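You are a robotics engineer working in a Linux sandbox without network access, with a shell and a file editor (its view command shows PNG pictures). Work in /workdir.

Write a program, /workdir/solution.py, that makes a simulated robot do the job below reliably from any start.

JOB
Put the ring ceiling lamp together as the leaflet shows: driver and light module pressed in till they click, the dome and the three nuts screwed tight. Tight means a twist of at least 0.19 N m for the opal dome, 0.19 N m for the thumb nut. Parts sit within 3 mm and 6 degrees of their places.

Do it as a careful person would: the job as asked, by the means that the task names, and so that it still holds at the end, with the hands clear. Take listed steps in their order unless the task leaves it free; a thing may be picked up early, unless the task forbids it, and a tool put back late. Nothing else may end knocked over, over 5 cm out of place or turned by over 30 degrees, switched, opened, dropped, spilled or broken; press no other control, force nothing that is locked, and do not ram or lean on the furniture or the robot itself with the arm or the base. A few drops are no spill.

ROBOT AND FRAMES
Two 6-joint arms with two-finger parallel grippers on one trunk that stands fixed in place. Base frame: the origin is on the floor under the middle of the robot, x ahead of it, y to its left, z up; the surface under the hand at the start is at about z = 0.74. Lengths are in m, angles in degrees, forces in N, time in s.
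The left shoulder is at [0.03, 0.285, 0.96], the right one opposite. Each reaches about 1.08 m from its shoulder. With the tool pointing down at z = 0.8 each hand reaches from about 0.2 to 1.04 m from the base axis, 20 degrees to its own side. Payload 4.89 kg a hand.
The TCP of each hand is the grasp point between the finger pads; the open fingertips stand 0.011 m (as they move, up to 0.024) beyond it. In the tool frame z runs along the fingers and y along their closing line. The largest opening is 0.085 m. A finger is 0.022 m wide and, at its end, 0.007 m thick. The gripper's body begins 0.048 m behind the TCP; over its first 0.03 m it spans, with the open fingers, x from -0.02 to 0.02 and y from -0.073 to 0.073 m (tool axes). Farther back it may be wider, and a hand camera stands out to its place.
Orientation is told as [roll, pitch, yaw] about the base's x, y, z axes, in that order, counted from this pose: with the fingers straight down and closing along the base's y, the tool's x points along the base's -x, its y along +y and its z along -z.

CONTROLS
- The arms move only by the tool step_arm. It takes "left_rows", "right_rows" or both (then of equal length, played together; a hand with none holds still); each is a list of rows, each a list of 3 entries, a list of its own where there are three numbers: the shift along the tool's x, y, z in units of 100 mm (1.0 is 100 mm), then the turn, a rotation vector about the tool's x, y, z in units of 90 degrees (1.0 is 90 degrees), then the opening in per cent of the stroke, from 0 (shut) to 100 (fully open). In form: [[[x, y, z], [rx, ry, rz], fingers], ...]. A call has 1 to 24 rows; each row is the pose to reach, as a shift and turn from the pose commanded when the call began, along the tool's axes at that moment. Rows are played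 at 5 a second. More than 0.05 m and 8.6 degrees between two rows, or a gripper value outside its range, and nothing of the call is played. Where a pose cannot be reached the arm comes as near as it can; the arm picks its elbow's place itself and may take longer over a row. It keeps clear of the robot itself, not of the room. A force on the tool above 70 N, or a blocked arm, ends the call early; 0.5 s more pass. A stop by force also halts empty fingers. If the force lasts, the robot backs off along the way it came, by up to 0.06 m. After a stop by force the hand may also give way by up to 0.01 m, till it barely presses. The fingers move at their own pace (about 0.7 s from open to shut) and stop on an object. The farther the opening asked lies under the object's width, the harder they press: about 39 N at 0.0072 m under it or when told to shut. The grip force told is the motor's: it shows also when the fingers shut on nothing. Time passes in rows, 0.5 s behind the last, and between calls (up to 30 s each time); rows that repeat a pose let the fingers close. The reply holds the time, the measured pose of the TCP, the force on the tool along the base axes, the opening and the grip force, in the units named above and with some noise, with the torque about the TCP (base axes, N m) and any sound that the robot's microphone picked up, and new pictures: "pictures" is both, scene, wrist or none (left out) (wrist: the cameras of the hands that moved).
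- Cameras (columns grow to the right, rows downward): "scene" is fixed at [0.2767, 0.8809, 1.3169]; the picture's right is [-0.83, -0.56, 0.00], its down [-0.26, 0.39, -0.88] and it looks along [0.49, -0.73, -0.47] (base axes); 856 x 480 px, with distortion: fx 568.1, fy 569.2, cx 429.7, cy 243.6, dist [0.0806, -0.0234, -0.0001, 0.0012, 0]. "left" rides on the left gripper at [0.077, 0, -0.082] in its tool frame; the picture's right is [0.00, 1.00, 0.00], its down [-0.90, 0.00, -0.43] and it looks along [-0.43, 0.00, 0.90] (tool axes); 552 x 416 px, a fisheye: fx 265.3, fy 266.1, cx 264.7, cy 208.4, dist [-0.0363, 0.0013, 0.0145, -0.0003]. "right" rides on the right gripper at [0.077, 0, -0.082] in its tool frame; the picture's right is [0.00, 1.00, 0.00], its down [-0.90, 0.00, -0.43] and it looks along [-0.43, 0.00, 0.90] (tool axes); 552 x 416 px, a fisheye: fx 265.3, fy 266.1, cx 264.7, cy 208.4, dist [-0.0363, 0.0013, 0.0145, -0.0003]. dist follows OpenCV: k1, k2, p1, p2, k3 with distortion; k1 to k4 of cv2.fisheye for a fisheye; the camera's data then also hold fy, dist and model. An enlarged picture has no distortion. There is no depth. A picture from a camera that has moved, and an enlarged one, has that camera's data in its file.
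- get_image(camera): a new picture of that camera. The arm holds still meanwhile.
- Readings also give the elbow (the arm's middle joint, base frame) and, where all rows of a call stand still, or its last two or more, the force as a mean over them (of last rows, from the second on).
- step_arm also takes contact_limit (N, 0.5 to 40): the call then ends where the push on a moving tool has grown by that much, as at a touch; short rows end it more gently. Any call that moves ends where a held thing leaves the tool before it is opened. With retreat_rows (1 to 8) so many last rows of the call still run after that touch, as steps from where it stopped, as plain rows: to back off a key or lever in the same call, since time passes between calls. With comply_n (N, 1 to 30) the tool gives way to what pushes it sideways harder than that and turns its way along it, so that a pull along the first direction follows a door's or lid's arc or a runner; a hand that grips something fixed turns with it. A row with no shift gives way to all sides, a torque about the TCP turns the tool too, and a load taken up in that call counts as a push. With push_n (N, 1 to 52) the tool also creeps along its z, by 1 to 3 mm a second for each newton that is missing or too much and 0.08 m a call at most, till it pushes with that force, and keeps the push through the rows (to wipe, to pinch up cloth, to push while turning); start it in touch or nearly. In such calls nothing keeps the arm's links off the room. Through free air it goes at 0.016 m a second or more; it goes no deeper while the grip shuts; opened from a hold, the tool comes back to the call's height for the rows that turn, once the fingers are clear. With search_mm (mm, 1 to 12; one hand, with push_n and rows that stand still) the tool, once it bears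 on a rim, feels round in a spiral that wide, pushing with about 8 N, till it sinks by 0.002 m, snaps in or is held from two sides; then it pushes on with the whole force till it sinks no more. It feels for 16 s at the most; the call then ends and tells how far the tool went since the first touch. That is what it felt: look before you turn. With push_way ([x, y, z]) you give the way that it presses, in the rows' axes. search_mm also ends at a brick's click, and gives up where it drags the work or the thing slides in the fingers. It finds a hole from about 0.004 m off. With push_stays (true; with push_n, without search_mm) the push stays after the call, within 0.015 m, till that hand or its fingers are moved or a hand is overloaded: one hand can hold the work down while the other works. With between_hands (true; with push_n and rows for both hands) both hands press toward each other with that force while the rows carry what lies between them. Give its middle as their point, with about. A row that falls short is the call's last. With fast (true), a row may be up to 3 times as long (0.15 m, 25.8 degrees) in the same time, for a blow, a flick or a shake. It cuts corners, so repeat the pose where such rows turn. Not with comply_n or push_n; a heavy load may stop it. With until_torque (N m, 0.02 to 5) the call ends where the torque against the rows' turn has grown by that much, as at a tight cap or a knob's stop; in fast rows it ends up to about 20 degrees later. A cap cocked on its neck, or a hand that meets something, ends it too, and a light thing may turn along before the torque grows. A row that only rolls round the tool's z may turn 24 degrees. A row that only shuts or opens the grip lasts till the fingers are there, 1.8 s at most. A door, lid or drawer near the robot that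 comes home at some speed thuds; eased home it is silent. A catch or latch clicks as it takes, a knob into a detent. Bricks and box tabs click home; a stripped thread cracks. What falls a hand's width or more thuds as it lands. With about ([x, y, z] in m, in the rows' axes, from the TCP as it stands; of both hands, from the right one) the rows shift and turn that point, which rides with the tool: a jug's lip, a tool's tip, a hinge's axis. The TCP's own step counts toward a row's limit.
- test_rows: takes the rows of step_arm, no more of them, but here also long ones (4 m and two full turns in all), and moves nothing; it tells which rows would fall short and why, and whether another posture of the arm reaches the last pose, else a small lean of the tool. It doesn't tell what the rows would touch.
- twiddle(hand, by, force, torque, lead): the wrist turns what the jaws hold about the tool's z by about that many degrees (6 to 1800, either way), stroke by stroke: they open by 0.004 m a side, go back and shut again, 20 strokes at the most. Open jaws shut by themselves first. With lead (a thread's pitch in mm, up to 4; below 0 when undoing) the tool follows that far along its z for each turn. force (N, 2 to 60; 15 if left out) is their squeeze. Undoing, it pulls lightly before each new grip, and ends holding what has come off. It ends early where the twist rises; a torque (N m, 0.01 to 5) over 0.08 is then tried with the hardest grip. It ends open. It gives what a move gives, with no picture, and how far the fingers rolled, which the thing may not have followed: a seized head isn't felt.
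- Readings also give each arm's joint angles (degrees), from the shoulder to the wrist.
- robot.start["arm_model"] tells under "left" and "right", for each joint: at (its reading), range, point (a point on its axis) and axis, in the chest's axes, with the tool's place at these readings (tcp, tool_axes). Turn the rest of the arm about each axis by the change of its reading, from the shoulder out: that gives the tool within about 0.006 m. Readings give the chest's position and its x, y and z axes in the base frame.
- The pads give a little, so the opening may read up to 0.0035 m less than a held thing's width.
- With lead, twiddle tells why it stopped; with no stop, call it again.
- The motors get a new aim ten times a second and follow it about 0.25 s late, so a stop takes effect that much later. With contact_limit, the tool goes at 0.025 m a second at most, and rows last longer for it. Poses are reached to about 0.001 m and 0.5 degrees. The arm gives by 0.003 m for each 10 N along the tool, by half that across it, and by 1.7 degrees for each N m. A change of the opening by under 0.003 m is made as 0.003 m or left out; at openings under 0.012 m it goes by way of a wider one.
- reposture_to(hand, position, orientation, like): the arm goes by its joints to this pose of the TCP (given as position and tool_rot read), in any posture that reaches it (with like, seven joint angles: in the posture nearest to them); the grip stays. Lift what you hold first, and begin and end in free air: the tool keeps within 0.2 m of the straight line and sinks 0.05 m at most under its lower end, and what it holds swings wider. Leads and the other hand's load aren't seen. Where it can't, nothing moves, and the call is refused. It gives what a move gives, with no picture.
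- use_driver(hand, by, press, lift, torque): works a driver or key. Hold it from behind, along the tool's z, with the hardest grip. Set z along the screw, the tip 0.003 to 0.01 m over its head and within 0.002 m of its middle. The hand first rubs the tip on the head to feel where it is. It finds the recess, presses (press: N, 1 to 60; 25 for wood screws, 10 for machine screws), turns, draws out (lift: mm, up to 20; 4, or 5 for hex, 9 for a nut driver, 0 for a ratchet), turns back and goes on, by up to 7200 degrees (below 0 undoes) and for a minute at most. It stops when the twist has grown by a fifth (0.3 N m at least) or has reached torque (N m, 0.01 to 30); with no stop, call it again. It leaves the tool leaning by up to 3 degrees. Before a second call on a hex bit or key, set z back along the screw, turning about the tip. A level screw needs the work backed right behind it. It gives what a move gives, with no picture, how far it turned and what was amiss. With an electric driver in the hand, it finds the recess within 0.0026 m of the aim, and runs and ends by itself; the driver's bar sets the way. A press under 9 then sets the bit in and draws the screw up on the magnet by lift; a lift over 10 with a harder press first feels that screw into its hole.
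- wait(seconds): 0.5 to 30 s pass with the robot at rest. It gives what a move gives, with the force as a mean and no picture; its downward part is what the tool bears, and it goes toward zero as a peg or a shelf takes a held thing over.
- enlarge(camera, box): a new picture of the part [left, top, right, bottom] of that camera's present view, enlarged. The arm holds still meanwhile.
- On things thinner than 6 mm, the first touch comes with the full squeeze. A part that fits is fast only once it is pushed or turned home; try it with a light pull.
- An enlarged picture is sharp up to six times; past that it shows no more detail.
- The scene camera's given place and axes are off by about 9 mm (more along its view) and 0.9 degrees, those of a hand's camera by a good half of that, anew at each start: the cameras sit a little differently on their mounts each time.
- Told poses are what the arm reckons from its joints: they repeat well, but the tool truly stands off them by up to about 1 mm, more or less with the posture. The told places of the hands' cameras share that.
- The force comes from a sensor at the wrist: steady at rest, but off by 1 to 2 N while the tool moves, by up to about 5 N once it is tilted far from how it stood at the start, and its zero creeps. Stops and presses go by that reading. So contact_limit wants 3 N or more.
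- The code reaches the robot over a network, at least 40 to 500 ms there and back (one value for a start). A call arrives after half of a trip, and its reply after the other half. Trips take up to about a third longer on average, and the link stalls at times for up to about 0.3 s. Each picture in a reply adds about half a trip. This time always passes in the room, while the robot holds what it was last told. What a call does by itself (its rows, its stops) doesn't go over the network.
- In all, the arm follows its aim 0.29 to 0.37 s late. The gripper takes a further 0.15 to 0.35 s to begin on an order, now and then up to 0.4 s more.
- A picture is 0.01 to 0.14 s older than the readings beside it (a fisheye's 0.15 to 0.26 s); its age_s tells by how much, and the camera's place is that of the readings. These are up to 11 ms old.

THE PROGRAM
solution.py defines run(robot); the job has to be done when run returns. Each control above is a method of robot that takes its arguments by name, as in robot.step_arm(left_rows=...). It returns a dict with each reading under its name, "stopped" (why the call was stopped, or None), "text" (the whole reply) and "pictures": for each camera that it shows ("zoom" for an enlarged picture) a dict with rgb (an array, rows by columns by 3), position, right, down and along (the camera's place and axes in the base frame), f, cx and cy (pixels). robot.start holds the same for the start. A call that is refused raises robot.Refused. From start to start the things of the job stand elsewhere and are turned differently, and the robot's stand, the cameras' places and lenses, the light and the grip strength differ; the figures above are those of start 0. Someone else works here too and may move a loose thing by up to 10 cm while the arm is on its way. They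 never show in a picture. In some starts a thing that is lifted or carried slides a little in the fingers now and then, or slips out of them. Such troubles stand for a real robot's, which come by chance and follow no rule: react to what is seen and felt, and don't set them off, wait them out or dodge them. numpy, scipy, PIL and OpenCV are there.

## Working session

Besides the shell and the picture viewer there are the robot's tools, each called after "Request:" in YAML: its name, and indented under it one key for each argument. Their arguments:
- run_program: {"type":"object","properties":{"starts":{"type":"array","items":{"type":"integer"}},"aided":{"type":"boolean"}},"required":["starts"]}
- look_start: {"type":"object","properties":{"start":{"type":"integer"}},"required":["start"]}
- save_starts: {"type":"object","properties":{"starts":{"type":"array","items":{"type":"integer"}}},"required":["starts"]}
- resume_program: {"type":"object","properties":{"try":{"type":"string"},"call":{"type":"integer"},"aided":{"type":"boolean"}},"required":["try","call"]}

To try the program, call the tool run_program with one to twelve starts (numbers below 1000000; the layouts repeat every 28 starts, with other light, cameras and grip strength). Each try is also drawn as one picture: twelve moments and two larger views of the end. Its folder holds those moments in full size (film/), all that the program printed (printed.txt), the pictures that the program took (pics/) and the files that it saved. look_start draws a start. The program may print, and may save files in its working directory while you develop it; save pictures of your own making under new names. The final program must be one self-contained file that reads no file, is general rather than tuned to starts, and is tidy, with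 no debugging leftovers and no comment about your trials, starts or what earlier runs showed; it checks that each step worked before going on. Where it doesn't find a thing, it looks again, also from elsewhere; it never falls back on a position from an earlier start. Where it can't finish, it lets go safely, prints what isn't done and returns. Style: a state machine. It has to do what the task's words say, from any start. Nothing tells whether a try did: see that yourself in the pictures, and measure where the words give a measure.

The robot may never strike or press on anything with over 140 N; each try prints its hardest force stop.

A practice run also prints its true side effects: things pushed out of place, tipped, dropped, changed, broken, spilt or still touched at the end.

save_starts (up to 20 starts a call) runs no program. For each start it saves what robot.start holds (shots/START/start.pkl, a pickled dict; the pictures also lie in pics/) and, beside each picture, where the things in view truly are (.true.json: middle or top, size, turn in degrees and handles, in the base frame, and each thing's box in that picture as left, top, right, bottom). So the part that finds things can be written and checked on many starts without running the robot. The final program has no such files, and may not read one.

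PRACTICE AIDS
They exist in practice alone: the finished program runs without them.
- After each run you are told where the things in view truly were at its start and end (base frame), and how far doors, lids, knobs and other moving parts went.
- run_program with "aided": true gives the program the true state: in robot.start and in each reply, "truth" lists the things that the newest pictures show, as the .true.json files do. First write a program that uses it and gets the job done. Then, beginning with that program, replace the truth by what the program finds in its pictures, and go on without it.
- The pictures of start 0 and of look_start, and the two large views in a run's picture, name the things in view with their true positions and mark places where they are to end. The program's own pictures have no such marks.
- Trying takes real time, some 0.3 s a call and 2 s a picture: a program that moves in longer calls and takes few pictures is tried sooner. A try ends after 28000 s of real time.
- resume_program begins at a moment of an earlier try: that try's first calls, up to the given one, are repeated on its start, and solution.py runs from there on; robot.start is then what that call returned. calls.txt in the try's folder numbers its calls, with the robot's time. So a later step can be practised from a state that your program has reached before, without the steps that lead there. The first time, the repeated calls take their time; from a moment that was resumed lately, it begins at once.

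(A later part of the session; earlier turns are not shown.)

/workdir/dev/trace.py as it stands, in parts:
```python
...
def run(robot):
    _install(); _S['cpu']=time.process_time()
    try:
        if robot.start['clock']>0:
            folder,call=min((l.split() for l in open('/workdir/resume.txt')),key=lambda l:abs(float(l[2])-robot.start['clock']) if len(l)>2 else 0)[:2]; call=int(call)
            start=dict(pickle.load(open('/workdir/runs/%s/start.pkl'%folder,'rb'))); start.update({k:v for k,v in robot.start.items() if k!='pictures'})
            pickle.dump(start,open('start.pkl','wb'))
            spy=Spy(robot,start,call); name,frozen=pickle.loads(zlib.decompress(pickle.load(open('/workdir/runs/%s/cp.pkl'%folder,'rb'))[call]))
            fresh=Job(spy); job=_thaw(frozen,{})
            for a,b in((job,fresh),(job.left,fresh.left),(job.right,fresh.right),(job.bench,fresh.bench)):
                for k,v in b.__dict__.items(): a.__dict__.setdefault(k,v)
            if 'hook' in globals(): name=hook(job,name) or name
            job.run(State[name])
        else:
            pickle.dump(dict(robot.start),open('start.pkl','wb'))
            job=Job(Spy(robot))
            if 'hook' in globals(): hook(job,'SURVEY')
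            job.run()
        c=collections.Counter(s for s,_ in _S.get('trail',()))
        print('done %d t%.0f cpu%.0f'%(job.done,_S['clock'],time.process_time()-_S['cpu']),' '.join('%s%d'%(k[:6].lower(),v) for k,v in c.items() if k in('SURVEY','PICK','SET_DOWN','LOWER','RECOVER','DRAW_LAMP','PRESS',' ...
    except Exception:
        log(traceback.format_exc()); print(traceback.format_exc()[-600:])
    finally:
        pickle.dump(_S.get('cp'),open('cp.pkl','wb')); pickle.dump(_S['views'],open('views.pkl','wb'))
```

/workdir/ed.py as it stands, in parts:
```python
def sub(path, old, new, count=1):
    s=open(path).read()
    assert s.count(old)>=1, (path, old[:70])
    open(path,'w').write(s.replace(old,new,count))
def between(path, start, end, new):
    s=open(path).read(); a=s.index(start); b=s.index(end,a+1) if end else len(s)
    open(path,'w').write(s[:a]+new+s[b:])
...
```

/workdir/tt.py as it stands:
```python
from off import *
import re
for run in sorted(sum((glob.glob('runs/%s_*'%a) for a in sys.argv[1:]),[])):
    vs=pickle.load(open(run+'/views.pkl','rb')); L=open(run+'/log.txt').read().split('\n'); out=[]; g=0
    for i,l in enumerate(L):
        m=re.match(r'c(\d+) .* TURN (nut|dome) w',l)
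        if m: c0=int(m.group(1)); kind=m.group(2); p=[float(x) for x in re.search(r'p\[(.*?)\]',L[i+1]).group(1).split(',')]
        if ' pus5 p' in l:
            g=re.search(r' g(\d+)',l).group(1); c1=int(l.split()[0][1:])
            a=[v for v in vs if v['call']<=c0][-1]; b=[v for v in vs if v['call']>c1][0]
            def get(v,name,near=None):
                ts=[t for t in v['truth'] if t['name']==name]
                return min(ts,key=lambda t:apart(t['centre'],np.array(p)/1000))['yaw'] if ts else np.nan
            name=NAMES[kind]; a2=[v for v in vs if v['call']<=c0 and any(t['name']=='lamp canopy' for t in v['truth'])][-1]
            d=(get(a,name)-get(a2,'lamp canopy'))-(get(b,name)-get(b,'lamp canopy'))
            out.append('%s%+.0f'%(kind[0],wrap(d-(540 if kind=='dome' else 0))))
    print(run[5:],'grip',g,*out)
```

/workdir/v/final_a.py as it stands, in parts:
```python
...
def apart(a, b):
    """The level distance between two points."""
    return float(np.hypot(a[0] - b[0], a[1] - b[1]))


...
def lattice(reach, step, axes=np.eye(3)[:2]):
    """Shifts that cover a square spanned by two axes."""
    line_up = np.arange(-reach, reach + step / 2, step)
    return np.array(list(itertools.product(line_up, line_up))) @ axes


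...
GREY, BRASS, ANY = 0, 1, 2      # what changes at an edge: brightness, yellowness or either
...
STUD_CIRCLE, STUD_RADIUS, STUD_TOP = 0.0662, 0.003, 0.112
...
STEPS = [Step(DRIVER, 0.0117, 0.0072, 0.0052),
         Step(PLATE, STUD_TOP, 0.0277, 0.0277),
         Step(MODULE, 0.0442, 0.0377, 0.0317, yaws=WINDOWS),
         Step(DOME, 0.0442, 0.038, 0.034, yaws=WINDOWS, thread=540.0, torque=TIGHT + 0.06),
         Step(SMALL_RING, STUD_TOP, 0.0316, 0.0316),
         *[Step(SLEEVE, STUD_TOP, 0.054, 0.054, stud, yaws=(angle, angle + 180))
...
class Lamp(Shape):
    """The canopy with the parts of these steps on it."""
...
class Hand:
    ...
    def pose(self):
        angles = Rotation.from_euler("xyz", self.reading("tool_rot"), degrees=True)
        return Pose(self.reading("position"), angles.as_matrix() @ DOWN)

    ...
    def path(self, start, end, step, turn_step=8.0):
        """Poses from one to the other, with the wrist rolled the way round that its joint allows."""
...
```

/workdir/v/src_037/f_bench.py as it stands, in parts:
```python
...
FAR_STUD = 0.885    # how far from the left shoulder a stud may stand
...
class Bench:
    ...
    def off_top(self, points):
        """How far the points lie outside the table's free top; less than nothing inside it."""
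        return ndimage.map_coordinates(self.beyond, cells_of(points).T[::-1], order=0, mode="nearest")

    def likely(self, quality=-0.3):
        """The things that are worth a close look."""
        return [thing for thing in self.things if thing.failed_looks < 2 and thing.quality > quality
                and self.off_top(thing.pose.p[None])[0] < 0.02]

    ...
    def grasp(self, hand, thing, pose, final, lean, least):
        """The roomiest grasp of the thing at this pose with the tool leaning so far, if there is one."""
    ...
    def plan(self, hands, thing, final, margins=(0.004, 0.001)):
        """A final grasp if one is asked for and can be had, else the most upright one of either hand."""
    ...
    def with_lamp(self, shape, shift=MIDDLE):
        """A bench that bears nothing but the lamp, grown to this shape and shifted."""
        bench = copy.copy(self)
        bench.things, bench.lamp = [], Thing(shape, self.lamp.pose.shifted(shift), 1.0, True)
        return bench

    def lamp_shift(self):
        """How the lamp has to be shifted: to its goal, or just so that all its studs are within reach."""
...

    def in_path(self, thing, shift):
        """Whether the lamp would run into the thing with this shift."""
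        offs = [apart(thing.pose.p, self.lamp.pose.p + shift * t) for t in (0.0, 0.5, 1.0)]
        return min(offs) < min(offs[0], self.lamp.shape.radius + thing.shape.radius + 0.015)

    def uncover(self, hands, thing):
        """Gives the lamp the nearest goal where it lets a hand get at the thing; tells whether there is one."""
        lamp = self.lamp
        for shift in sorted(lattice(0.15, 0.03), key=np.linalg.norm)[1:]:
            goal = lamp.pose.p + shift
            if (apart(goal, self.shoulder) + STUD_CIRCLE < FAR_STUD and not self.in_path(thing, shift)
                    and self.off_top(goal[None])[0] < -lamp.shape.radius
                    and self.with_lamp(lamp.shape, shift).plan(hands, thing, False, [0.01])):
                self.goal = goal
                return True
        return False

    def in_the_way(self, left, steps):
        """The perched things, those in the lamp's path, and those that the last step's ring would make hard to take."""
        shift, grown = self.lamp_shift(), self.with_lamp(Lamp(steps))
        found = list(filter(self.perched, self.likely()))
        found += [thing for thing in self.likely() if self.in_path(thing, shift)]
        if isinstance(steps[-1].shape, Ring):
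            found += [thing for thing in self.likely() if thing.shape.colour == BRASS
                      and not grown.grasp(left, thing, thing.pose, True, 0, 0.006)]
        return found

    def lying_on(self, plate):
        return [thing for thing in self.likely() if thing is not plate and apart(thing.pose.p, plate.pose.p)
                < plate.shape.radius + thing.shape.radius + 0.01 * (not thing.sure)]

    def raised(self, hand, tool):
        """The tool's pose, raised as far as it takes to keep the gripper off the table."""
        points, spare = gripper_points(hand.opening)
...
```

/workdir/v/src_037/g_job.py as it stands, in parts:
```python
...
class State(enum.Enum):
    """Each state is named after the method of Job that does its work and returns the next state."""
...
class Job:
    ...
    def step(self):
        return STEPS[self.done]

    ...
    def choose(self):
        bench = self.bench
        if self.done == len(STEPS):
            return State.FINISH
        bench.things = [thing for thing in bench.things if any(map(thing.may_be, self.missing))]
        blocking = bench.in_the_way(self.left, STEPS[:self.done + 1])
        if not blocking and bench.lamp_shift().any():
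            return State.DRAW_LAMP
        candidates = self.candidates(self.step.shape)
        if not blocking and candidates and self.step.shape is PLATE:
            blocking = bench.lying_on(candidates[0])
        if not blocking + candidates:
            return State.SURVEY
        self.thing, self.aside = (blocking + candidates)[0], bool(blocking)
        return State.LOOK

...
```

```bash
cd /workdir; cat > /tmp/p4.py <<'EOF'
import sys; sys.path.insert(0,'/workdir')
from ed import *
between(F,'    def in_path(self','    def lying_on(','''    def in_path(self, thing, shift):
        """Whether the lamp may run into the thing with this shift. Drawn by a stud, it swings aside a little."""
        offs = [apart(thing.pose.p, self.lamp.pose.p + shift * t) - 0.35 * np.linalg.norm(shift * t)
                for t in (0.0, 0.25, 0.5, 0.75, 1.0)]
        return min(offs) < min(offs[0], self.lamp.shape.radius + thing.shape.radius + 0.015)

    def uncover(self, hands, thing):
        """Gives the lamp the nearest goal where it lets a hand get at the thing; tells whether there is one."""
        def cost(shift):
            return np.linalg.norm(shift) + 0.04 * sum(self.in_path(other, shift) for other in self.likely())

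        lamp = self.lamp
        for shift in sorted(lattice(0.15, 0.03), key=cost)[1:]:
            goal = lamp.pose.p + shift
            if (apart(goal, self.shoulder) + STUD_CIRCLE < FAR_STUD and not self.in_path(thing, shift)
                    and self.off_top(goal[None])[0] < -lamp.shape.radius
                    and self.with_lamp(lamp.shape, shift).plan(hands, thing, False, [0.01])):
                self.goal = goal
                return True
        return False

    def in_the_way(self):
        """The perched things and those in the lamp's path."""
        shift, things = self.lamp_shift(), self.likely()
        return list(filter(self.perched, things)) + [thing for thing in things if self.in_path(thing, shift)]

    def overhung(self, left, steps):
        """The brass things that would be hard to take once the lamp has grown by these steps."""
        grown = self.with_lamp(Lamp(steps))
        return [thing for thing in self.likely()
                if thing.shape.colour == BRASS and not grown.grasp(left, thing, thing.pose, True, 0, 0.006)]

''')
sub(G,'''        blocking = bench.in_the_way(self.left, STEPS[:self.done + 1])
        if not blocking and bench.lamp_shift().any():
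            return State.DRAW_LAMP
        candidates = self.candidates(self.step.shape)
''','''        blocking, candidates = bench.in_the_way(), self.candidates(self.step.shape)
        if not blocking and bench.lamp_shift().any():
            return State.DRAW_LAMP
        if not blocking and isinstance(self.step.shape, Ring):
            blocking = bench.overhung(self.left, STEPS[:self.done + 1])
''')
EOF
python3 /tmp/p4.py; sed -n '/def choose/,/def draw_lamp/p' src/g_job.py; grep -n "def lying_on" -B3 -A4 src/f_bench.py; ./build.sh dev/trace.py; rm -f log.txt; head -30 lay.py
```

```text
    def choose(self):
        bench = self.bench
        if self.done == len(STEPS):
            return State.FINISH
        bench.things = [thing for thing in bench.things if any(map(thing.may_be, self.missing))]
        blocking, candidates = bench.in_the_way(), self.candidates(self.step.shape)
        if not blocking and bench.lamp_shift().any():
            return State.DRAW_LAMP
        if not blocking and isinstance(self.step.shape, Ring):
            blocking = bench.overhung(self.left, STEPS[:self.done + 1])
        if not blocking and candidates and self.step.shape is PLATE:
            blocking = bench.lying_on(candidates[0])
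        if not blocking + candidates:
            return State.SURVEY
        self.thing, self.aside = (blocking + candidates)[0], bool(blocking)
        return State.LOOK

    def draw_lamp(self):
184-        return [thing for thing in self.likely()
185-                if thing.shape.colour == BRASS and not grown.grasp(left, thing, thing.pose, True, 0, 0.006)]
186-
187:    def lying_on(self, plate):
188-        return [thing for thing in self.likely() if thing is not plate and apart(thing.pose.p, plate.pose.p)
189-                < plate.shape.radius + thing.shape.radius + 0.01 * (not thing.sure)]
190-
191-    def raised(self, hand, tool):
import json,pickle,numpy as np,glob,sys
for s in range(28):
    try: st=pickle.load(open(f'shots/{s}/start.pkl','rb'))
    except: continue
    th={}
    for c in ['scene','left','right']:
        for t in json.load(open(f'shots/{s}/pics/000_{c}.true.json'))['things']:
            th[(t['name'],tuple(t['centre']))]=t
    print('==',s,st['left_position'],st['right_position'],st['chest position'],st['pictures']['scene']['position'],len(th))
    print('  ',' | '.join(f"{t['name'].split()[0][:5]} {t['centre'][0]:.2f},{t['centre'][1]:.2f} y{t['yaw']:.0f}" for t in th.values()))
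    print('  ',{t['name'].split()[0]:(t['size'],t['foot_top_z'][0]) for t in th.values()})
```

Request:
run_program:
  starts: [52,42,43,44,45,46,47,48,49,50,51,53]
  aided: true

```text
start 52: the program ran to its end; ended at 1613 s after 989 calls; force stops 0; side effects: none; picture: runs/040_start52/film.png
truly, at the start (base frame, m): lamp canopy middle [0.866, -0.039, 0.796], turned -90.0 degrees; cover plate middle [1.024, 0.202, 0.748], turned -94.0 degrees; small light ring middle [0.761, 0.391, 0.754], turned -172.0 degrees; large light ring middle [0.852, -0.461, 0.754], turned -75.0 degrees; spacer sleeve middle [0.748, 0.227, 0.753], turned -143.0 degrees; spacer sleeve middle [0.889, 0.077, 0.753], turned 4.0 degrees; spacer sleeve middle [0.805, 0.202, 0.753], turned -171.0 degrees; lamp driver middle [0.758, -0.184, 0.75], turned 55.0 degrees; light module middle [1.0, -0.014, 0.752], turned -14.0 degrees; opal dome middle [0.853, -0.23, 0.76], turned -86.0 degrees; thumb nut middle [1.002, -0.184, 0.749], turned 169.0 degrees; thumb nut middle [0.75, -0.073, 0.749], turned -89.0 degrees; thumb nut middle [0.68, -0.087, 0.749], turned 55.0 degrees
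truly, at the end (base frame, m): lamp canopy middle [0.799, 0.027, 0.796], turned -62.0 degrees; cover plate middle [0.8, 0.026, 0.776], turned -63.0 degrees; small light ring middle [0.799, 0.028, 0.786], turned 178.0 degrees; large light ring middle [0.799, 0.028, 0.834], turned -62.0 degrees; spacer sleeve middle [0.797, -0.039, 0.807], turned 124.0 degrees; spacer sleeve middle [0.858, 0.058, 0.807], turned 33.0 degrees; spacer sleeve middle [0.743, 0.063, 0.807], turned -158.0 degrees; opal dome middle [0.799, 0.027, 0.793], turned -130.0 degrees; thumb nut middle [0.796, -0.039, 0.851], turned -72.0 degrees; thumb nut middle [0.857, 0.057, 0.851], turned 35.0 degrees; thumb nut middle [0.743, 0.062, 0.851], turned -174.0 degrees
done 12 t1613 cpu111 survey2 look22 pick22 set_do9 draw_l2 lower12 press2

start 42: the program ran to its end; ended at 1439 s after 777 calls; force stops 0; side effects: none; picture: runs/040_start42/film.png
truly, at the start (base frame, m): lamp canopy middle [0.712, 0.127, 0.796], turned -3.0 degrees; cover plate middle [0.848, 0.348, 0.748], turned -91.0 degrees; small light ring middle [0.542, 0.439, 0.754], turned -23.0 degrees; large light ring middle [0.758, -0.207, 0.754], turned 180.0 degrees; spacer sleeve middle [0.507, 0.075, 0.753], turned -147.0 degrees; spacer sleeve middle [0.526, 0.126, 0.753], turned 133.0 degrees; spacer sleeve middle [0.909, 0.132, 0.753], turned 95.0 degrees; lamp driver middle [0.496, 0.191, 0.75], turned 8.0 degrees; light module middle [0.562, 0.058, 0.752], turned 152.0 degrees; opal dome middle [0.886, -0.019, 0.76], turned 150.0 degrees; thumb nut middle [0.845, 0.127, 0.749], turned 146.0 degrees; thumb nut middle [0.573, 0.237, 0.749], turned 108.0 degrees; thumb nut middle [0.487,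 -0.04, 0.749], turned -145.0 degrees
truly, at the end (base frame, m): lamp canopy middle [0.712, 0.127, 0.796], turned -3.0 degrees; cover plate middle [0.712, 0.127, 0.776], turned -123.0 degrees; small light ring middle [0.712, 0.127, 0.786], turned -124.0 degrees; large light ring middle [0.712, 0.128, 0.834], turned -124.0 degrees; spacer sleeve middle [0.652, 0.098, 0.807], turned -31.0 degrees; spacer sleeve middle [0.767, 0.091, 0.807], turned 124.0 degrees; spacer sleeve middle [0.715, 0.194, 0.807], turned 6.0 degrees; opal dome middle [0.712, 0.128, 0.794], turned -112.0 degrees; thumb nut middle [0.716, 0.193, 0.851], turned -71.0 degrees; thumb nut middle [0.704, 0.337, 0.749], turned -142.0 degrees; thumb nut middle [0.487, -0.04, 0.749], turned -145.0 degrees
Not done: nut, nut, nut
done 9 t1438 cpu118 survey2 look18 pick18 lower17 press2 set_do7 circle2

start 43: the program ran to its end; ended at 1564 s after 829 calls; force stops 0; side effects: none; picture: runs/040_start43/film.png
truly, at the start (base frame, m): lamp canopy middle [0.852, 0.029, 0.796], turned -96.0 degrees; cover plate middle [0.932, 0.252, 0.748], turned -100.0 degrees; small light ring middle [0.636, 0.335, 0.754], turned -175.0 degrees; large light ring middle [0.851, -0.375, 0.754], turned -50.0 degrees; spacer sleeve middle [0.717, 0.008, 0.753], turned -93.0 degrees; spacer sleeve middle [0.713, -0.037, 0.753], turned -95.0 degrees; spacer sleeve middle [0.626, 0.062, 0.753], turned -4.0 degrees; lamp driver middle [0.918, 0.41, 0.75], turned 167.0 degrees; light module middle [0.561, 0.086, 0.752], turned 113.0 degrees; opal dome middle [0.685, -0.121, 0.76], turned -45.0 degrees; thumb nut middle [0.579, -0.025, 0.749], turned -109.0 degrees; thumb nut middle [1.002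, 0.022, 0.749], turned 43.0 degrees; thumb nut middle [0.783, -0.123, 0.749], turned 135.0 degrees
truly, at the end (base frame, m): lamp canopy middle [0.818, 0.074, 0.796], turned -69.0 degrees; cover plate middle [0.818, 0.073, 0.776], turned -70.0 degrees; small light ring middle [0.817, 0.074, 0.786], turned 171.0 degrees; large light ring middle [0.817, 0.074, 0.834], turned 51.0 degrees; spacer sleeve middle [0.879, 0.097, 0.807], turned -59.0 degrees; spacer sleeve middle [0.767, 0.116, 0.807], turned -106.0 degrees; spacer sleeve middle [0.807, 0.009, 0.807], turned -87.0 degrees; opal dome middle [0.818, 0.074, 0.793], turned -56.0 degrees; thumb nut middle [0.807, 0.009, 0.851], turned 14.0 degrees; thumb nut middle [0.879, 0.097, 0.851], turned 139.0 degrees; thumb nut middle [0.766, 0.115, 0.851], turned -85.0 degrees
done 12 t1564 cpu99 survey2 look19 pick18 set_do5 draw_l1 lower12 press2

start 44: the program ran to its end; ended at 1319 s after 820 calls; force stops 0; side effects: none; picture: runs/040_start44/film.png
truly, at the start (base frame, m): lamp canopy middle [0.739, 0.181, 0.796], turned -89.0 degrees; cover plate middle [0.955, 0.55, 0.748], turned 118.0 degrees; small light ring middle [0.639, 0.551, 0.754], turned -115.0 degrees; large light ring middle [0.703, -0.212, 0.754], turned 176.0 degrees; spacer sleeve middle [0.505, 0.191, 0.753], turned 14.0 degrees; spacer sleeve middle [0.842, 0.353, 0.753], turned 73.0 degrees; spacer sleeve middle [0.944, 0.224, 0.753], turned 115.0 degrees; lamp driver middle [0.65, 0.325, 0.75], turned 157.0 degrees; light module middle [0.577, -0.013, 0.752], turned -43.0 degrees; opal dome middle [0.93, 0.345, 0.76], turned 154.0 degrees; thumb nut middle [0.599, 0.123, 0.749], turned 97.0 degrees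; thumb nut middle [0.891, 0.133, 0.749], turned 8.0 degrees; thumb nut middle [0.666, 0.008, 0.749], turned 149.0 degrees
truly, at the end (base frame, m): lamp canopy middle [0.74, 0.181, 0.796], turned -90.0 degrees; cover plate middle [0.741, 0.182, 0.776], turned 30.0 degrees; small light ring middle [0.741, 0.182, 0.786], turned -89.0 degrees; large light ring middle [0.741, 0.181, 0.834], turned -89.0 degrees; spacer sleeve middle [0.707, 0.238, 0.807], turned -36.0 degrees; spacer sleeve middle [0.708, 0.124, 0.807], turned 129.0 degrees; spacer sleeve middle [0.806, 0.182, 0.807], turned 113.0 degrees; opal dome middle [0.74, 0.181, 0.793], turned 94.0 degrees; thumb nut middle [0.707, 0.238, 0.851], turned -142.0 degrees; thumb nut middle [0.806, 0.182, 0.851], turned 124.0 degrees; thumb nut middle [0.708, 0.124, 0.851], turned -40.0 degrees
done 12 t1319 cpu91 survey2 look18 pick18 lower12 press2 set_do5

start 45: the program ran to its end; ended at 2309 s after 1301 calls; force stops 0; side effects: none; picture: runs/040_start45/film.png
truly, at the start (base frame, m): lamp canopy middle [0.802, 0.155, 0.796], turned -87.0 degrees; cover plate middle [0.908, 0.391, 0.748], turned -80.0 degrees; small light ring middle [0.716, 0.499, 0.754], turned -118.0 degrees; large light ring middle [0.862, -0.255, 0.754], turned -118.0 degrees; spacer sleeve middle [0.654, 0.316, 0.753], turned 37.0 degrees; spacer sleeve middle [0.628, 0.042, 0.753], turned -13.0 degrees; spacer sleeve middle [0.664, 0.274, 0.753], turned -177.0 degrees; lamp driver middle [0.598, -0.034, 0.75], turned -174.0 degrees; light module middle [0.697, -0.01, 0.752], turned -142.0 degrees; opal dome middle [0.965, 0.048, 0.76], turned -84.0 degrees; thumb nut middle [0.996, 0.136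, 0.749], turned -24.0 degrees; thumb nut middle [0.765, 0.008, 0.749], turned -161.0 degrees; thumb nut middle [0.631, 0.16, 0.749], turned 21.0 degrees
truly, at the end (base frame, m): lamp canopy middle [0.714, 0.081, 0.796], turned -123.0 degrees; cover plate middle [0.713, 0.08, 0.776], turned -124.0 degrees; small light ring middle [0.714, 0.081, 0.786], turned -123.0 degrees; large light ring middle [0.714, 0.082, 0.834], turned -123.0 degrees; spacer sleeve middle [0.655, 0.051, 0.807], turned 63.0 degrees; spacer sleeve middle [0.77, 0.044, 0.807], turned -12.0 degrees; spacer sleeve middle [0.718, 0.147, 0.807], turned 152.0 degrees; opal dome middle [0.714, 0.081, 0.793], turned -173.0 degrees; thumb nut middle [0.641, 0.065, 0.784], turned 99.0 degrees; thumb nut middle [0.769, 0.044, 0.851], turned -51.0 degrees; thumb nut middle [0.718, 0.147, 0.851], turned 99.0 degrees
Not done: nut
done 11 t2309 cpu317 survey5 look59 pick53 lower13 press2 recove2 set_do6 draw_l2

start 46: the program ran to its end; ended at 1499 s after 798 calls; force stops 0; side effects: none; picture: runs/040_start46/film.png
truly, at the start (base frame, m): lamp canopy middle [0.661, -0.007, 0.796], turned -87.0 degrees; cover plate middle [0.835, 0.192, 0.748], turned -90.0 degrees; small light ring middle [0.609, 0.445, 0.754], turned -111.0 degrees; large light ring middle [0.725, -0.328, 0.754], turned 174.0 degrees; spacer sleeve middle [0.699, 0.245, 0.753], turned 54.0 degrees; spacer sleeve middle [0.634, 0.135, 0.753], turned 101.0 degrees; spacer sleeve middle [0.932, 0.32, 0.753], turned 170.0 degrees; lamp driver middle [0.573, 0.263, 0.75], turned 30.0 degrees; light module middle [0.494, -0.045, 0.752], turned 109.0 degrees; opal dome middle [0.843, -0.016,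 0.76], turned 157.0 degrees; thumb nut middle [0.538, 0.165, 0.749], turned -180.0 degrees; thumb nut middle [0.688, -0.126, 0.749], turned -3.0 degrees; thumb nut middle [0.868, -0.091, 0.749], turned 145.0 degrees
truly, at the end (base frame, m): lamp canopy middle [0.661, -0.006, 0.796], turned -88.0 degrees; cover plate middle [0.661, -0.007, 0.776], turned -89.0 degrees; small light ring middle [0.66, -0.007, 0.786], turned -88.0 degrees; large light ring middle [0.66, -0.006, 0.834], turned 152.0 degrees; spacer sleeve middle [0.626, 0.05, 0.807], turned -5.0 degrees; spacer sleeve middle [0.726, -0.005, 0.807], turned -167.0 degrees; spacer sleeve middle [0.629, -0.064, 0.807], turned 50.0 degrees; opal dome middle [0.661, -0.006, 0.793], turned 145.0 degrees; thumb nut middle [0.629, -0.064, 0.851], turned -35.0 degrees; thumb nut middle [0.727, -0.004, 0.851], turned 10.0 degrees; thumb nut middle [0.626, 0.05, 0.851], turned -79.0 degrees
done 12 t1499 cpu94 survey2 look19 pick17 lower12 press2 set_do4

start 47: the program ran to its end; ended at 1238 s after 762 calls; force stops 0; side effects: none; picture: runs/040_start47/film.png
truly, at the start (base frame, m): lamp canopy middle [0.75, 0.1, 0.796], turned -90.0 degrees; cover plate middle [0.887, 0.295, 0.748], turned -97.0 degrees; small light ring middle [0.604, 0.461, 0.754], turned 15.0 degrees; large light ring middle [0.698, -0.33, 0.754], turned 120.0 degrees; spacer sleeve middle [0.966, 0.055, 0.753], turned 30.0 degrees; spacer sleeve middle [0.597, 0.055, 0.753], turned -8.0 degrees; spacer sleeve middle [0.876, 0.48, 0.753], turned 8.0 degrees; lamp driver middle [0.734, 0.244, 0.75], turned -154.0 degrees; light module middle [0.603, 0.147, 0.752], turned -118.0 degrees; opal dome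 middle [0.585, -0.082, 0.76], turned 75.0 degrees; thumb nut middle [0.912, 0.108, 0.749], turned 71.0 degrees; thumb nut middle [0.53, 0.091, 0.749], turned 2.0 degrees; thumb nut middle [0.771, -0.075, 0.749], turned 124.0 degrees
truly, at the end (base frame, m): lamp canopy middle [0.75, 0.1, 0.796], turned -90.0 degrees; cover plate middle [0.75, 0.099, 0.776], turned -91.0 degrees; small light ring middle [0.75, 0.1, 0.786], turned 30.0 degrees; large light ring middle [0.75, 0.101, 0.834], turned 149.0 degrees; spacer sleeve middle [0.817, 0.1, 0.807], turned 23.0 degrees; spacer sleeve middle [0.717, 0.158, 0.807], turned -53.0 degrees; spacer sleeve middle [0.717, 0.043, 0.807], turned 52.0 degrees; opal dome middle [0.75, 0.1, 0.793], turned 45.0 degrees; thumb nut middle [0.816, 0.1, 0.851], turned -73.0 degrees; thumb nut middle [0.717, 0.043, 0.851], turned 128.0 degrees; thumb nut middle [0.717, 0.157, 0.851], turned -90.0 degrees
done 12 t1238 cpu84 survey2 look15 pick15 lower12 press2 set_do3

start 48: the program ran to its end; ended at 1340 s after 749 calls; force stops 0; side effects: none; picture: runs/040_start48/film.png
truly, at the start (base frame, m): lamp canopy middle [0.729, 0.157, 0.796], turned -89.0 degrees; cover plate middle [0.89, 0.372, 0.748], turned -84.0 degrees; small light ring middle [0.587, 0.488, 0.754], turned 36.0 degrees; large light ring middle [0.752, -0.208, 0.754], turned -169.0 degrees; spacer sleeve middle [0.695, 0.281, 0.753], turned -9.0 degrees; spacer sleeve middle [0.847, 0.115, 0.753], turned 7.0 degrees; spacer sleeve middle [0.571, 0.298, 0.753], turned 166.0 degrees; lamp driver middle [0.893, 0.164, 0.75], turned 170.0 degrees; light module middle [0.52, 0.168, 0.752], turned -78.0 degrees; opal dome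 middle [0.841, 0.003, 0.76], turned 33.0 degrees; thumb nut middle [0.536, 0.226, 0.749], turned -138.0 degrees; thumb nut middle [0.453, 0.149, 0.749], turned 44.0 degrees; thumb nut middle [0.739, 0.031, 0.749], turned 59.0 degrees
truly, at the end (base frame, m): lamp canopy middle [0.731, 0.157, 0.796], turned -91.0 degrees; cover plate middle [0.731, 0.156, 0.776], turned -92.0 degrees; small light ring middle [0.731, 0.158, 0.786], turned -91.0 degrees; large light ring middle [0.731, 0.157, 0.834], turned -91.0 degrees; spacer sleeve middle [0.698, 0.214, 0.807], turned -71.0 degrees; spacer sleeve middle [0.797, 0.156, 0.807], turned 7.0 degrees; spacer sleeve middle [0.697, 0.101, 0.807], turned -144.0 degrees; opal dome middle [0.731, 0.157, 0.793], turned -11.0 degrees; thumb nut middle [0.697, 0.101, 0.851], turned -16.0 degrees; thumb nut middle [0.699, 0.215, 0.851], turned -179.0 degrees; thumb nut middle [0.797, 0.156, 0.851], turned -135.0 degrees
done 12 t1340 cpu86 survey2 look15 pick15 lower12 press2 set_do3

start 49: the program ran to its end; ended at 1265 s after 774 calls; force stops 0; side effects: none; picture: runs/040_start49/film.png
truly, at the start (base frame, m): lamp canopy middle [0.736, 0.131, 0.796], turned -93.0 degrees; cover plate middle [0.924, 0.453, 0.748], turned -126.0 degrees; small light ring middle [0.579, 0.434, 0.754], turned 63.0 degrees; large light ring middle [0.774, -0.192, 0.754], turned 92.0 degrees; spacer sleeve middle [0.573, 0.011, 0.753], turned -71.0 degrees; spacer sleeve middle [0.596, 0.232, 0.753], turned 149.0 degrees; spacer sleeve middle [0.859, 0.049, 0.753], turned -67.0 degrees; lamp driver middle [0.576, 0.127, 0.75], turned 72.0 degrees; light module middle [0.828, -0.01, 0.752], turned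 -69.0 degrees; opal dome middle [0.889, 0.196, 0.76], turned -160.0 degrees; thumb nut middle [0.794, 0.297, 0.749], turned 165.0 degrees; thumb nut middle [0.942, 0.292, 0.749], turned -9.0 degrees; thumb nut middle [0.959, 0.139, 0.749], turned -121.0 degrees
truly, at the end (base frame, m): lamp canopy middle [0.736, 0.13, 0.796], turned -94.0 degrees; cover plate middle [0.735, 0.131, 0.776], turned 145.0 degrees; small light ring middle [0.736, 0.131, 0.786], turned 26.0 degrees; large light ring middle [0.736, 0.131, 0.834], turned 146.0 degrees; spacer sleeve middle [0.707, 0.19, 0.807], turned -105.0 degrees; spacer sleeve middle [0.699, 0.075, 0.807], turned -146.0 degrees; spacer sleeve middle [0.802, 0.126, 0.807], turned -56.0 degrees; opal dome middle [0.736, 0.13, 0.793], turned 137.0 degrees; thumb nut middle [0.707, 0.19, 0.851], turned -95.0 degrees; thumb nut middle [0.699, 0.075, 0.851], turned 84.0 degrees; thumb nut middle [0.802, 0.126, 0.851], turned -2.0 degrees
done 12 t1265 cpu84 survey2 look16 pick16 lower12 press2 recove2 set_do2

start 50: the program ran to its end; ended at 1648 s after 1020 calls; force stops 0; side effects: none; picture: runs/040_start50/film.png
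truly, at the start (base frame, m): lamp canopy middle [0.693, 0.028, 0.796], turned -90.0 degrees; cover plate middle [0.838, 0.423, 0.748], turned -177.0 degrees; small light ring middle [0.555, 0.391, 0.754], turned -45.0 degrees; large light ring middle [0.731, -0.361, 0.754], turned 95.0 degrees; spacer sleeve middle [0.489, 0.039, 0.753], turned 95.0 degrees; spacer sleeve middle [0.588, 0.159, 0.753], turned -72.0 degrees; spacer sleeve middle [0.546, 0.122, 0.753], turned -159.0 degrees; lamp driver middle [0.68, 0.182, 0.75], turned 86.0 degrees; light module middle [0.432, -0.007, 0.752], turned -20.0 degrees; opal dome middle [0.915, 0.005, 0.76], turned 71.0 degrees; thumb nut middle [0.832, 0.023, 0.749], turned -44.0 degrees; thumb nut middle [0.912, 0.085, 0.749], turned 39.0 degrees; thumb nut middle [0.557, -0.069, 0.749], turned 177.0 degrees
truly, at the end (base frame, m): lamp canopy middle [0.751, 0.02, 0.796], turned -46.0 degrees; cover plate middle [0.75, 0.019, 0.776], turned -167.0 degrees; small light ring middle [0.751, 0.02, 0.786], turned -46.0 degrees; large light ring middle [0.752, 0.02, 0.834], turned -166.0 degrees; spacer sleeve middle [0.8, 0.065, 0.807], turned 167.0 degrees; spacer sleeve middle [0.767, -0.045, 0.807], turned 46.0 degrees; spacer sleeve middle [0.688, 0.039, 0.807], turned -175.0 degrees; opal dome middle [0.751, 0.019, 0.793], turned 60.0 degrees; thumb nut middle [0.799, 0.065, 0.851], turned 95.0 degrees; thumb nut middle [0.688, 0.038, 0.851], turned -25.0 degrees; thumb nut middle [0.767, -0.045, 0.851], turned -106.0 degrees
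done 12 t1648 cpu166 survey4 look27 pick24 lower12 press2 set_do7 recove2 draw_l3

start 51: the program ran to its end; ended at 1498 s after 822 calls; force stops 0; side effects: none; picture: runs/040_start51/film.png
truly, at the start (base frame, m): lamp canopy middle [0.656, 0.131, 0.796], turned -93.0 degrees; cover plate middle [0.776, 0.446, 0.748], turned 4.0 degrees; small light ring middle [0.481, 0.426, 0.754], turned 4.0 degrees; large light ring middle [0.546, -0.161, 0.754], turned -73.0 degrees; spacer sleeve middle [0.861, 0.074, 0.753], turned -179.0 degrees; spacer sleeve middle [0.636, 0.304, 0.753], turned 1.0 degrees; spacer sleeve middle [0.853, 0.008, 0.753], turned -178.0 degrees; lamp driver middle [0.784, 0.276, 0.75], turned -45.0 degrees; light module middle [0.517, 0.142, 0.752], turned 111.0 degrees; opal dome middle [0.793, -0.017, 0.76], turned -101.0 degrees; thumb nut middle [0.801, -0.087, 0.749], turned 141.0 degrees; thumb nut middle [0.781, 0.192, 0.749], turned -38.0 degrees; thumb nut middle [0.85, 0.161, 0.749], turned -126.0 degrees
truly, at the end (base frame, m): lamp canopy middle [0.656, 0.131, 0.796], turned -94.0 degrees; cover plate middle [0.656, 0.13, 0.776], turned -95.0 degrees; small light ring middle [0.655, 0.131, 0.786], turned -94.0 degrees; large light ring middle [0.656, 0.131, 0.834], turned 26.0 degrees; spacer sleeve middle [0.627, 0.191, 0.807], turned 132.0 degrees; spacer sleeve middle [0.618, 0.077, 0.807], turned 66.0 degrees; spacer sleeve middle [0.721, 0.126, 0.807], turned -178.0 degrees; opal dome middle [0.656, 0.131, 0.793], turned -139.0 degrees; thumb nut middle [0.619, 0.077, 0.851], turned -104.0 degrees; thumb nut middle [0.722, 0.127, 0.851], turned 80.0 degrees; thumb nut middle [0.627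, 0.191, 0.851], turned 16.0 degrees
done 12 t1497 cpu106 survey2 look17 pick17 lower12 press2 recove1 set_do4 circle1

start 53: the program ran to its end; ended at 1273 s after 799 calls; force stops 0; side effects: none; picture: runs/040_start53/film.png
truly, at the start (base frame, m): lamp canopy middle [0.801, 0.088, 0.796], turned -93.0 degrees; cover plate middle [0.95, 0.299, 0.748], turned -90.0 degrees; small light ring middle [0.651, 0.433, 0.754], turned -87.0 degrees; large light ring middle [0.83, -0.254, 0.754], turned -90.0 degrees; spacer sleeve middle [0.827, 0.378, 0.753], turned -170.0 degrees; spacer sleeve middle [0.812, 0.269, 0.753], turned -10.0 degrees; spacer sleeve middle [0.816, 0.231, 0.753], turned 13.0 degrees; lamp driver middle [0.651, 0.188, 0.75], turned 94.0 degrees; light module middle [0.674, -0.037, 0.752], turned -1.0 degrees; opal dome middle [0.942, -0.012, 0.76], turned -105.0 degrees; thumb nut middle [0.966, 0.145, 0.749], turned -154.0 degrees; thumb nut middle [0.605, 0.098, 0.749], turned 48.0 degrees; thumb nut middle [0.598, -0.027, 0.749], turned 96.0 degrees
truly, at the end (base frame, m): lamp canopy middle [0.801, 0.089, 0.796], turned -93.0 degrees; cover plate middle [0.801, 0.088, 0.776], turned -94.0 degrees; small light ring middle [0.801, 0.089, 0.786], turned 146.0 degrees; large light ring middle [0.801, 0.089, 0.834], turned -93.0 degrees; spacer sleeve middle [0.868, 0.085, 0.807], turned -173.0 degrees; spacer sleeve middle [0.771, 0.148, 0.807], turned 2.0 degrees; spacer sleeve middle [0.765, 0.033, 0.807], turned 160.0 degrees; opal dome middle [0.801, 0.089, 0.793], turned -167.0 degrees; thumb nut middle [0.867, 0.085, 0.851], turned -42.0 degrees; thumb nut middle [0.772, 0.148, 0.851], turned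 167.0 degrees; thumb nut middle [0.765, 0.033, 0.851], turned -121.0 degrees
done 12 t1273 cpu89 survey2 look17 pick17 lower12 press2 set_do5
```

```bash
cd /workdir; python3 tt.py 040 2>&1 | tail -12; awk '/ALIGN dome/{f=1} /CHOOSE small ring/{f=0} f' runs/040_start42/log.txt | grep -v REGRIP | cut -c1-160 | head -50
```

```text
040_start42 grip 28 d-101 n+26
040_start43 grip 39 d+1 n+32 n+32 n+33
040_start44 grip 30 d+0 n+27 n+25 n+26
040_start45 grip 32 d-2 n+32 n+32
040_start46 grip 39 d+0 n+37 n+37 n+36
040_start47 grip 26 d+0 n+25 n+23 n+25
040_start48 grip 35 d-2 n+30 n+28 n+30
040_start49 grip 29 d+1 n+30 n+30 n+31
040_start50 grip 26 d-1 n+24 n+23 n+25
040_start51 grip 23 d-2 n+24 n+23 n+24
040_start52 grip 43 d-2 n+43 n+40 n+42
040_start53 grip 24 d-1 n+25 n+26 n+25
c189 t364 cpu40 ALIGN dome w57.3
     f038 pic193 spot_held dome (711.3 127.3 876.6 l0.8,0.1 y178.0) sh 0.99 n 71 held (-0.3 -0.4 34.4 l0.2,-0.3 y-30.0)
     f039 pic194 spot lamp (712.2 128.0 740.0 l0.0,-0.0 y-1.6) sh 0.64 n 211
     lamp (712.2 128.0 740.0 l0.0,0.0 y-1.6)
c194 t373 cpu41 LOWER dome w57.3
     f040 pic198 spot_held dome (712.5 127.7 793.1 l1.0,0.4 y178.2) sh 1.00 n 71 held (-0.2 -0.4 34.2 l0.3,-0.6 y-29.7)
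     c201 l con6 p[712.8, 127.4, 813.1] F[0.0, 0.3, 2.1] T[-0.19, 0.08, -0.01] w57.3 g28 row 7: CONTACT 
c201 t388 cpu41 TURN dome w57.3
     c202 l pus6,unt0.19 p[711.5, 128.0, 811.9] F[-0.7, 0.5, 5.9] T[-0.24, -0.06, 0.04] w57.3 g29  
     c203 l pus6,unt0.19 p[712.4, 128.5, 810.8] F[-1.6, 1.2, 6.7] T[-0.27, -0.11, 0.04] w57.3 g29  
c213 t414 cpu41 TURN dome turned 300 w57.5
     c214 l pus6,unt0.19 p[712.0, 127.4, 810.0] F[0.4, 0.6, 1.5] T[-0.01, 0.04, -0.05] w57.5 g29 row 5: TORQUE 
     c215 l pus4 p[711.9, 127.4, 809.9] F[-0.1, 0.6, 3.5] T[-0.04, 0.09, 0.03] w57.5 g29  
c222 t429 cpu41 TURN dome turned 330 w58.0
     c223 l pus6,unt0.19 p[711.8, 127.7, 810.0] F[1.2, -0.1, 1.2] T[-0.04, 0.11, -0.06] w58.0 g29 row 12: TORQUE 
c232 t446 cpu41 TIGHTEN dome turned 410 w58.0
     c233 l pus5,unt0.25 p[712.2, 128.1, 809.6] F[-0.3, 0.1, 1.5] T[0.05, 0.03, -0.05] w58.0 g29 row 9: TORQUE 
     c234 l pus5 p[712.2, 128.2, 809.5] F[-1.1, 0.9, 5.0] T[-0.08, 0.1, 0.03] w58.0 g29  
c234 t450 cpu41 RELEASE dome turned 440 w58.0
c237 t457 cpu41 INSPECT dome turned 440 w64.0
     f041 pic240 spot lamp (711.6 128.7 740.0 l0.0,0.0 y-3.6) sh 0.63 n 305
     lamp (711.6 128.0 740.0 l0.0,0.0 y-3.1)
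     f042 pic240 spot dome (711.2 128.7 777.2 l-0.1,-0.3 y-3.5) sh 1.00 n 90
```

```bash
cd /workdir; awk '/ALIGN nut/{f=1} f' runs/040_start42/log.txt | cut -c1-170 | head -75
```

```text
c515 t969 cpu98 ALIGN nut w24.8
     f102 pic519 spot_held nut (715.7 193.4 881.7 l0.8,0.8 y-166.1) sh 0.97 n 40 held (-1.4 -0.3 28.1 l0.3,-0.8 y-47.2)
     f103 pic520 spot lamp (712.8 128.2 740.0 l0.0,-0.0 y-3.2) sh 0.68 n 573
     lamp (712.8 127.9 740.0 l0.0,0.0 y-3.0)
c520 t978 cpu99 LOWER nut w24.8
     f104 pic524 spot_held nut (715.7 193.6 860.0 l0.9,0.8 y-166.3) sh 0.93 n 40 held (-1.3 -0.3 28.1 l0.3,-0.9 y-47.1)
     c527 l con6 p[716.9, 193.2, 876.4] F[1.0, 0.7, 1.6] T[-0.01, 0.06, 0.02] w24.8 g29 row 7: CONTACT 
c527 t990 cpu99 TURN nut w24.8
     c528 l pus4,unt0.15 p[714.9, 193.2, 876.1] F[5.6, 3.9, 2.7] T[0.08, 0.09, 0.02] w24.8 g29  
c528 t994 cpu99 REGRIP nut turned 120 w24.8
c535 t1005 cpu99 TURN nut turned 120 w24.8
     c536 l pus4,unt0.15 p[715.5, 193.5, 875.5] F[4.1, -1.1, 4.5] T[-0.06, 0.07, 0.01] w24.8 g29  
c536 t1009 cpu99 REGRIP nut turned 420 w24.8
c543 t1021 cpu99 TURN nut turned 420 w24.8
     c544 l pus4,unt0.15 p[716.4, 193.8, 875.5] F[3.5, 2.2, 3.4] T[0.08, 0.12, 0.02] w24.8 g28  
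c544 t1025 cpu99 REGRIP nut turned 720 w24.8
c548 t1034 cpu99 TURN nut turned 720 w24.8
     c549 l pus4,unt0.15 p[715.5, 193.8, 873.1] F[2.3, 2.7, 2.6] T[0.05, 0.19, 0.01] w24.8 g29  
c549 t1038 cpu99 REGRIP nut turned 1020 w24.8
c557 t1051 cpu99 TURN nut turned 1020 w24.8
     c558 l pus4,unt0.15 p[715.0, 193.2, 872.8] F[0.9, -3.4, 3.0] T[0.09, 0.09, 0.0] w24.8 g28  
c558 t1055 cpu99 REGRIP nut turned 1320 w24.8
c566 t1069 cpu99 TURN nut turned 1320 w24.8
     c567 l pus4,unt0.15 p[715.7, 193.7, 872.1] F[3.8, -0.9, 2.6] T[0.02, 0.17, 0.01] w24.8 g29  
c567 t1073 cpu99 REGRIP nut turned 1620 w24.8
c575 t1086 cpu99 TURN nut turned 1620 w24.8
     c576 l pus4,unt0.15 p[715.6, 194.0, 870.7] F[0.9, 0.1, 4.5] T[0.12, 0.18, 0.01] w24.8 g29  
c576 t1090 cpu99 REGRIP nut turned 1920 w24.8
c582 t1101 cpu99 TURN nut turned 1920 w24.8
     c583 l pus4,unt0.15 p[716.0, 194.5, 870.5] F[1.4, 0.7, 1.1] T[0.12, -0.04, -0.12] w24.8 g29 row 13: TORQUE 
c583 t1105 cpu99 REGRIP nut turned 2170 w24.8
c590 t1116 cpu99 TIGHTEN nut turned 2170 w24.4
     c591 l pus5,unt0.2 p[715.3, 194.4, 870.1] F[0.3, 0.7, 2.1] T[-0.07, 0.05, -0.12] w24.4 g29 row 6: TORQUE 
     c592 l pus5 p[716.0, 193.8, 867.9] F[3.2, -2.1, 1.5] T[0.01, 0.0, 0.1] w24.8 g28  
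c592 t1122 cpu99 RELEASE nut turned 2263 w24.8
c594 t1126 cpu99 INSPECT nut turned 2263 w35.6
     f105 pic597 spot lamp (711.1 128.2 740.0 l0.0,0.0 y-3.1) sh 0.69 n 647
     lamp (711.7 127.9 740.0 l0.0,0.0 y-2.9)
     f106 pic597 spot nut (715.0 193.7 842.5 l-0.2,-0.2 y12.2) sh 0.53 n 72
c597 t1130 cpu100 SEARCH nut w84.8
c607 t1148 cpu100 CHOOSE nut w85.3
c607 t1148 cpu100 LOOK nut w85.3 [nut (540.0 260.0 740.0 l0.0,0.0 y17.8)]
     f107 pic611 identify nut (539.1 259.0 740.0 l-0.0,0.0 y16.2) sh 0.96 n 72 next nut on its head 0.99
c611 t1154 cpu102 PICK nut w84.8
     grasp ('left', '(539.1 259.0 768.8 l-0.0,0.0 y16.2)', 0.025, True, 'roll 20 stretch 0.392')
     f108 pic614 spot nut (539.2 259.2 740.0 l-0.0,0.0 y17.9) sh 0.93 n 72
     f109 pic624 spot_held nut (539.4 259.0 785.2 l0.0,-0.1 y18.1) sh 0.93 n 40 held (-0.2 -0.3 28.9 l0.1,0.1 y-2.0)
c624 t1176 cpu103 ALIGN nut w24.8
     f110 pic628 spot_held nut (717.1 194.5 881.2 l-2.0,-3.5 y149.7) sh 0.89 n 38 held (1.0 -0.4 28.0 l0.4,4.2 y-2.4)
     f111 pic629 spot lamp (712.8 128.4 739.9 l0.0,-0.0 y-3.1) sh 0.67 n 575
     lamp (713.0 128.3 740.0 l0.0,0.0 y-2.9)
c629 t1184 cpu103 LOWER nut w24.8
     c631 l con6 p[716.3, 194.2, 889.5] F[0.5, -0.2, 1.7] T[0.02, 0.04, 0.0] w24.8 g29 row 5: CONTACT 
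c632 t1191 cpu103 ALIGN nut w24.8
     f112 pic635 spot_held nut (716.2 194.1 881.5 l0.9,1.2 y149.2) sh 0.90 n 39 held (0.7 -0.4 28.2 l0.5,3.0 y-2.4)
     f113 pic636 spot lamp (712.6 128.3 739.9 l0.0,-0.0 y-3.3) sh 0.69 n 566
     lamp (712.6 128.3 740.0 l0.0,0.0 y-3.3)
c636 t1193 cpu104 LOWER nut w24.8
     c638 l con6 p[717.0, 193.4, 889.8] F[0.2, -0.1, 1.4] T[0.01, 0.03, -0.01] w24.8 g29 row 5: CONTACT 
c639 t1200 cpu104 ALIGN nut w24.8
c639 t1200 cpu104 SET_DOWN nut w24.8
     f114 pic642 spot_held nut (740.4 340.2 759.6 l0.5,0.9 y149.8) sh 0.85 n 39 held (0.3 -0.4 28.7 l0.5,2.2 y-2.5)
     c645 l con4 p[741.2, 339.8, 769.9] F[0.4, -0.3, 1.4] T[0.04, 0.05, 0.0] w24.8 g29 row 5: CONTACT 
c647 t1214 cpu104 INSPECT nut w41.2
     f115 pic652 spot lamp (711.2 128.0 739.9 l0.0,0.0 y-3.0) sh 0.68 n 629
     lamp (711.2 128.0 740.0 l0.0,0.0 y-3.0)
c652 t1224 cpu105 CHOOSE nut w85.3
c652 t1224 cpu105 LOOK nut w85.3 [nut (740.0 340.0 740.0 l0.0,0.0 y149.8)]
     f116 pic656 identify nut (739.9 340.1 740.1 l-0.0,0.0 y28.5) sh 0.94 n 72 next nut on its head 0.96
c656 t1229 cpu106 PICK nut w85.3
     grasp ('left', '(739.9 340.1 768.9 l-0.0,0.0 y28.5)', 0.025, True, 'roll 24 stretch 0.575')
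     f117 pic659 spot nut (739.9 340.0 740.1 l-0.0,0.0 y29.4) sh 0.93 n 72
     f118 pic665 spot_held nut (740.6 339.9 786.1 l0.2,-0.1 y29.4) sh 0.87 n 38 held (-0.3 -0.2 28.3 l-0.2,-0.1 y-1.2)
c665 t1246 cpu107 ALIGN nut w24.8
     f119 pic668 spot_held nut (715.8 193.1 883.0 l-2.0,-3.7 y148.1) sh 0.89 n 35 held (1.2 -0.4 27.0 l0.2,4.2 y-1.3)
```

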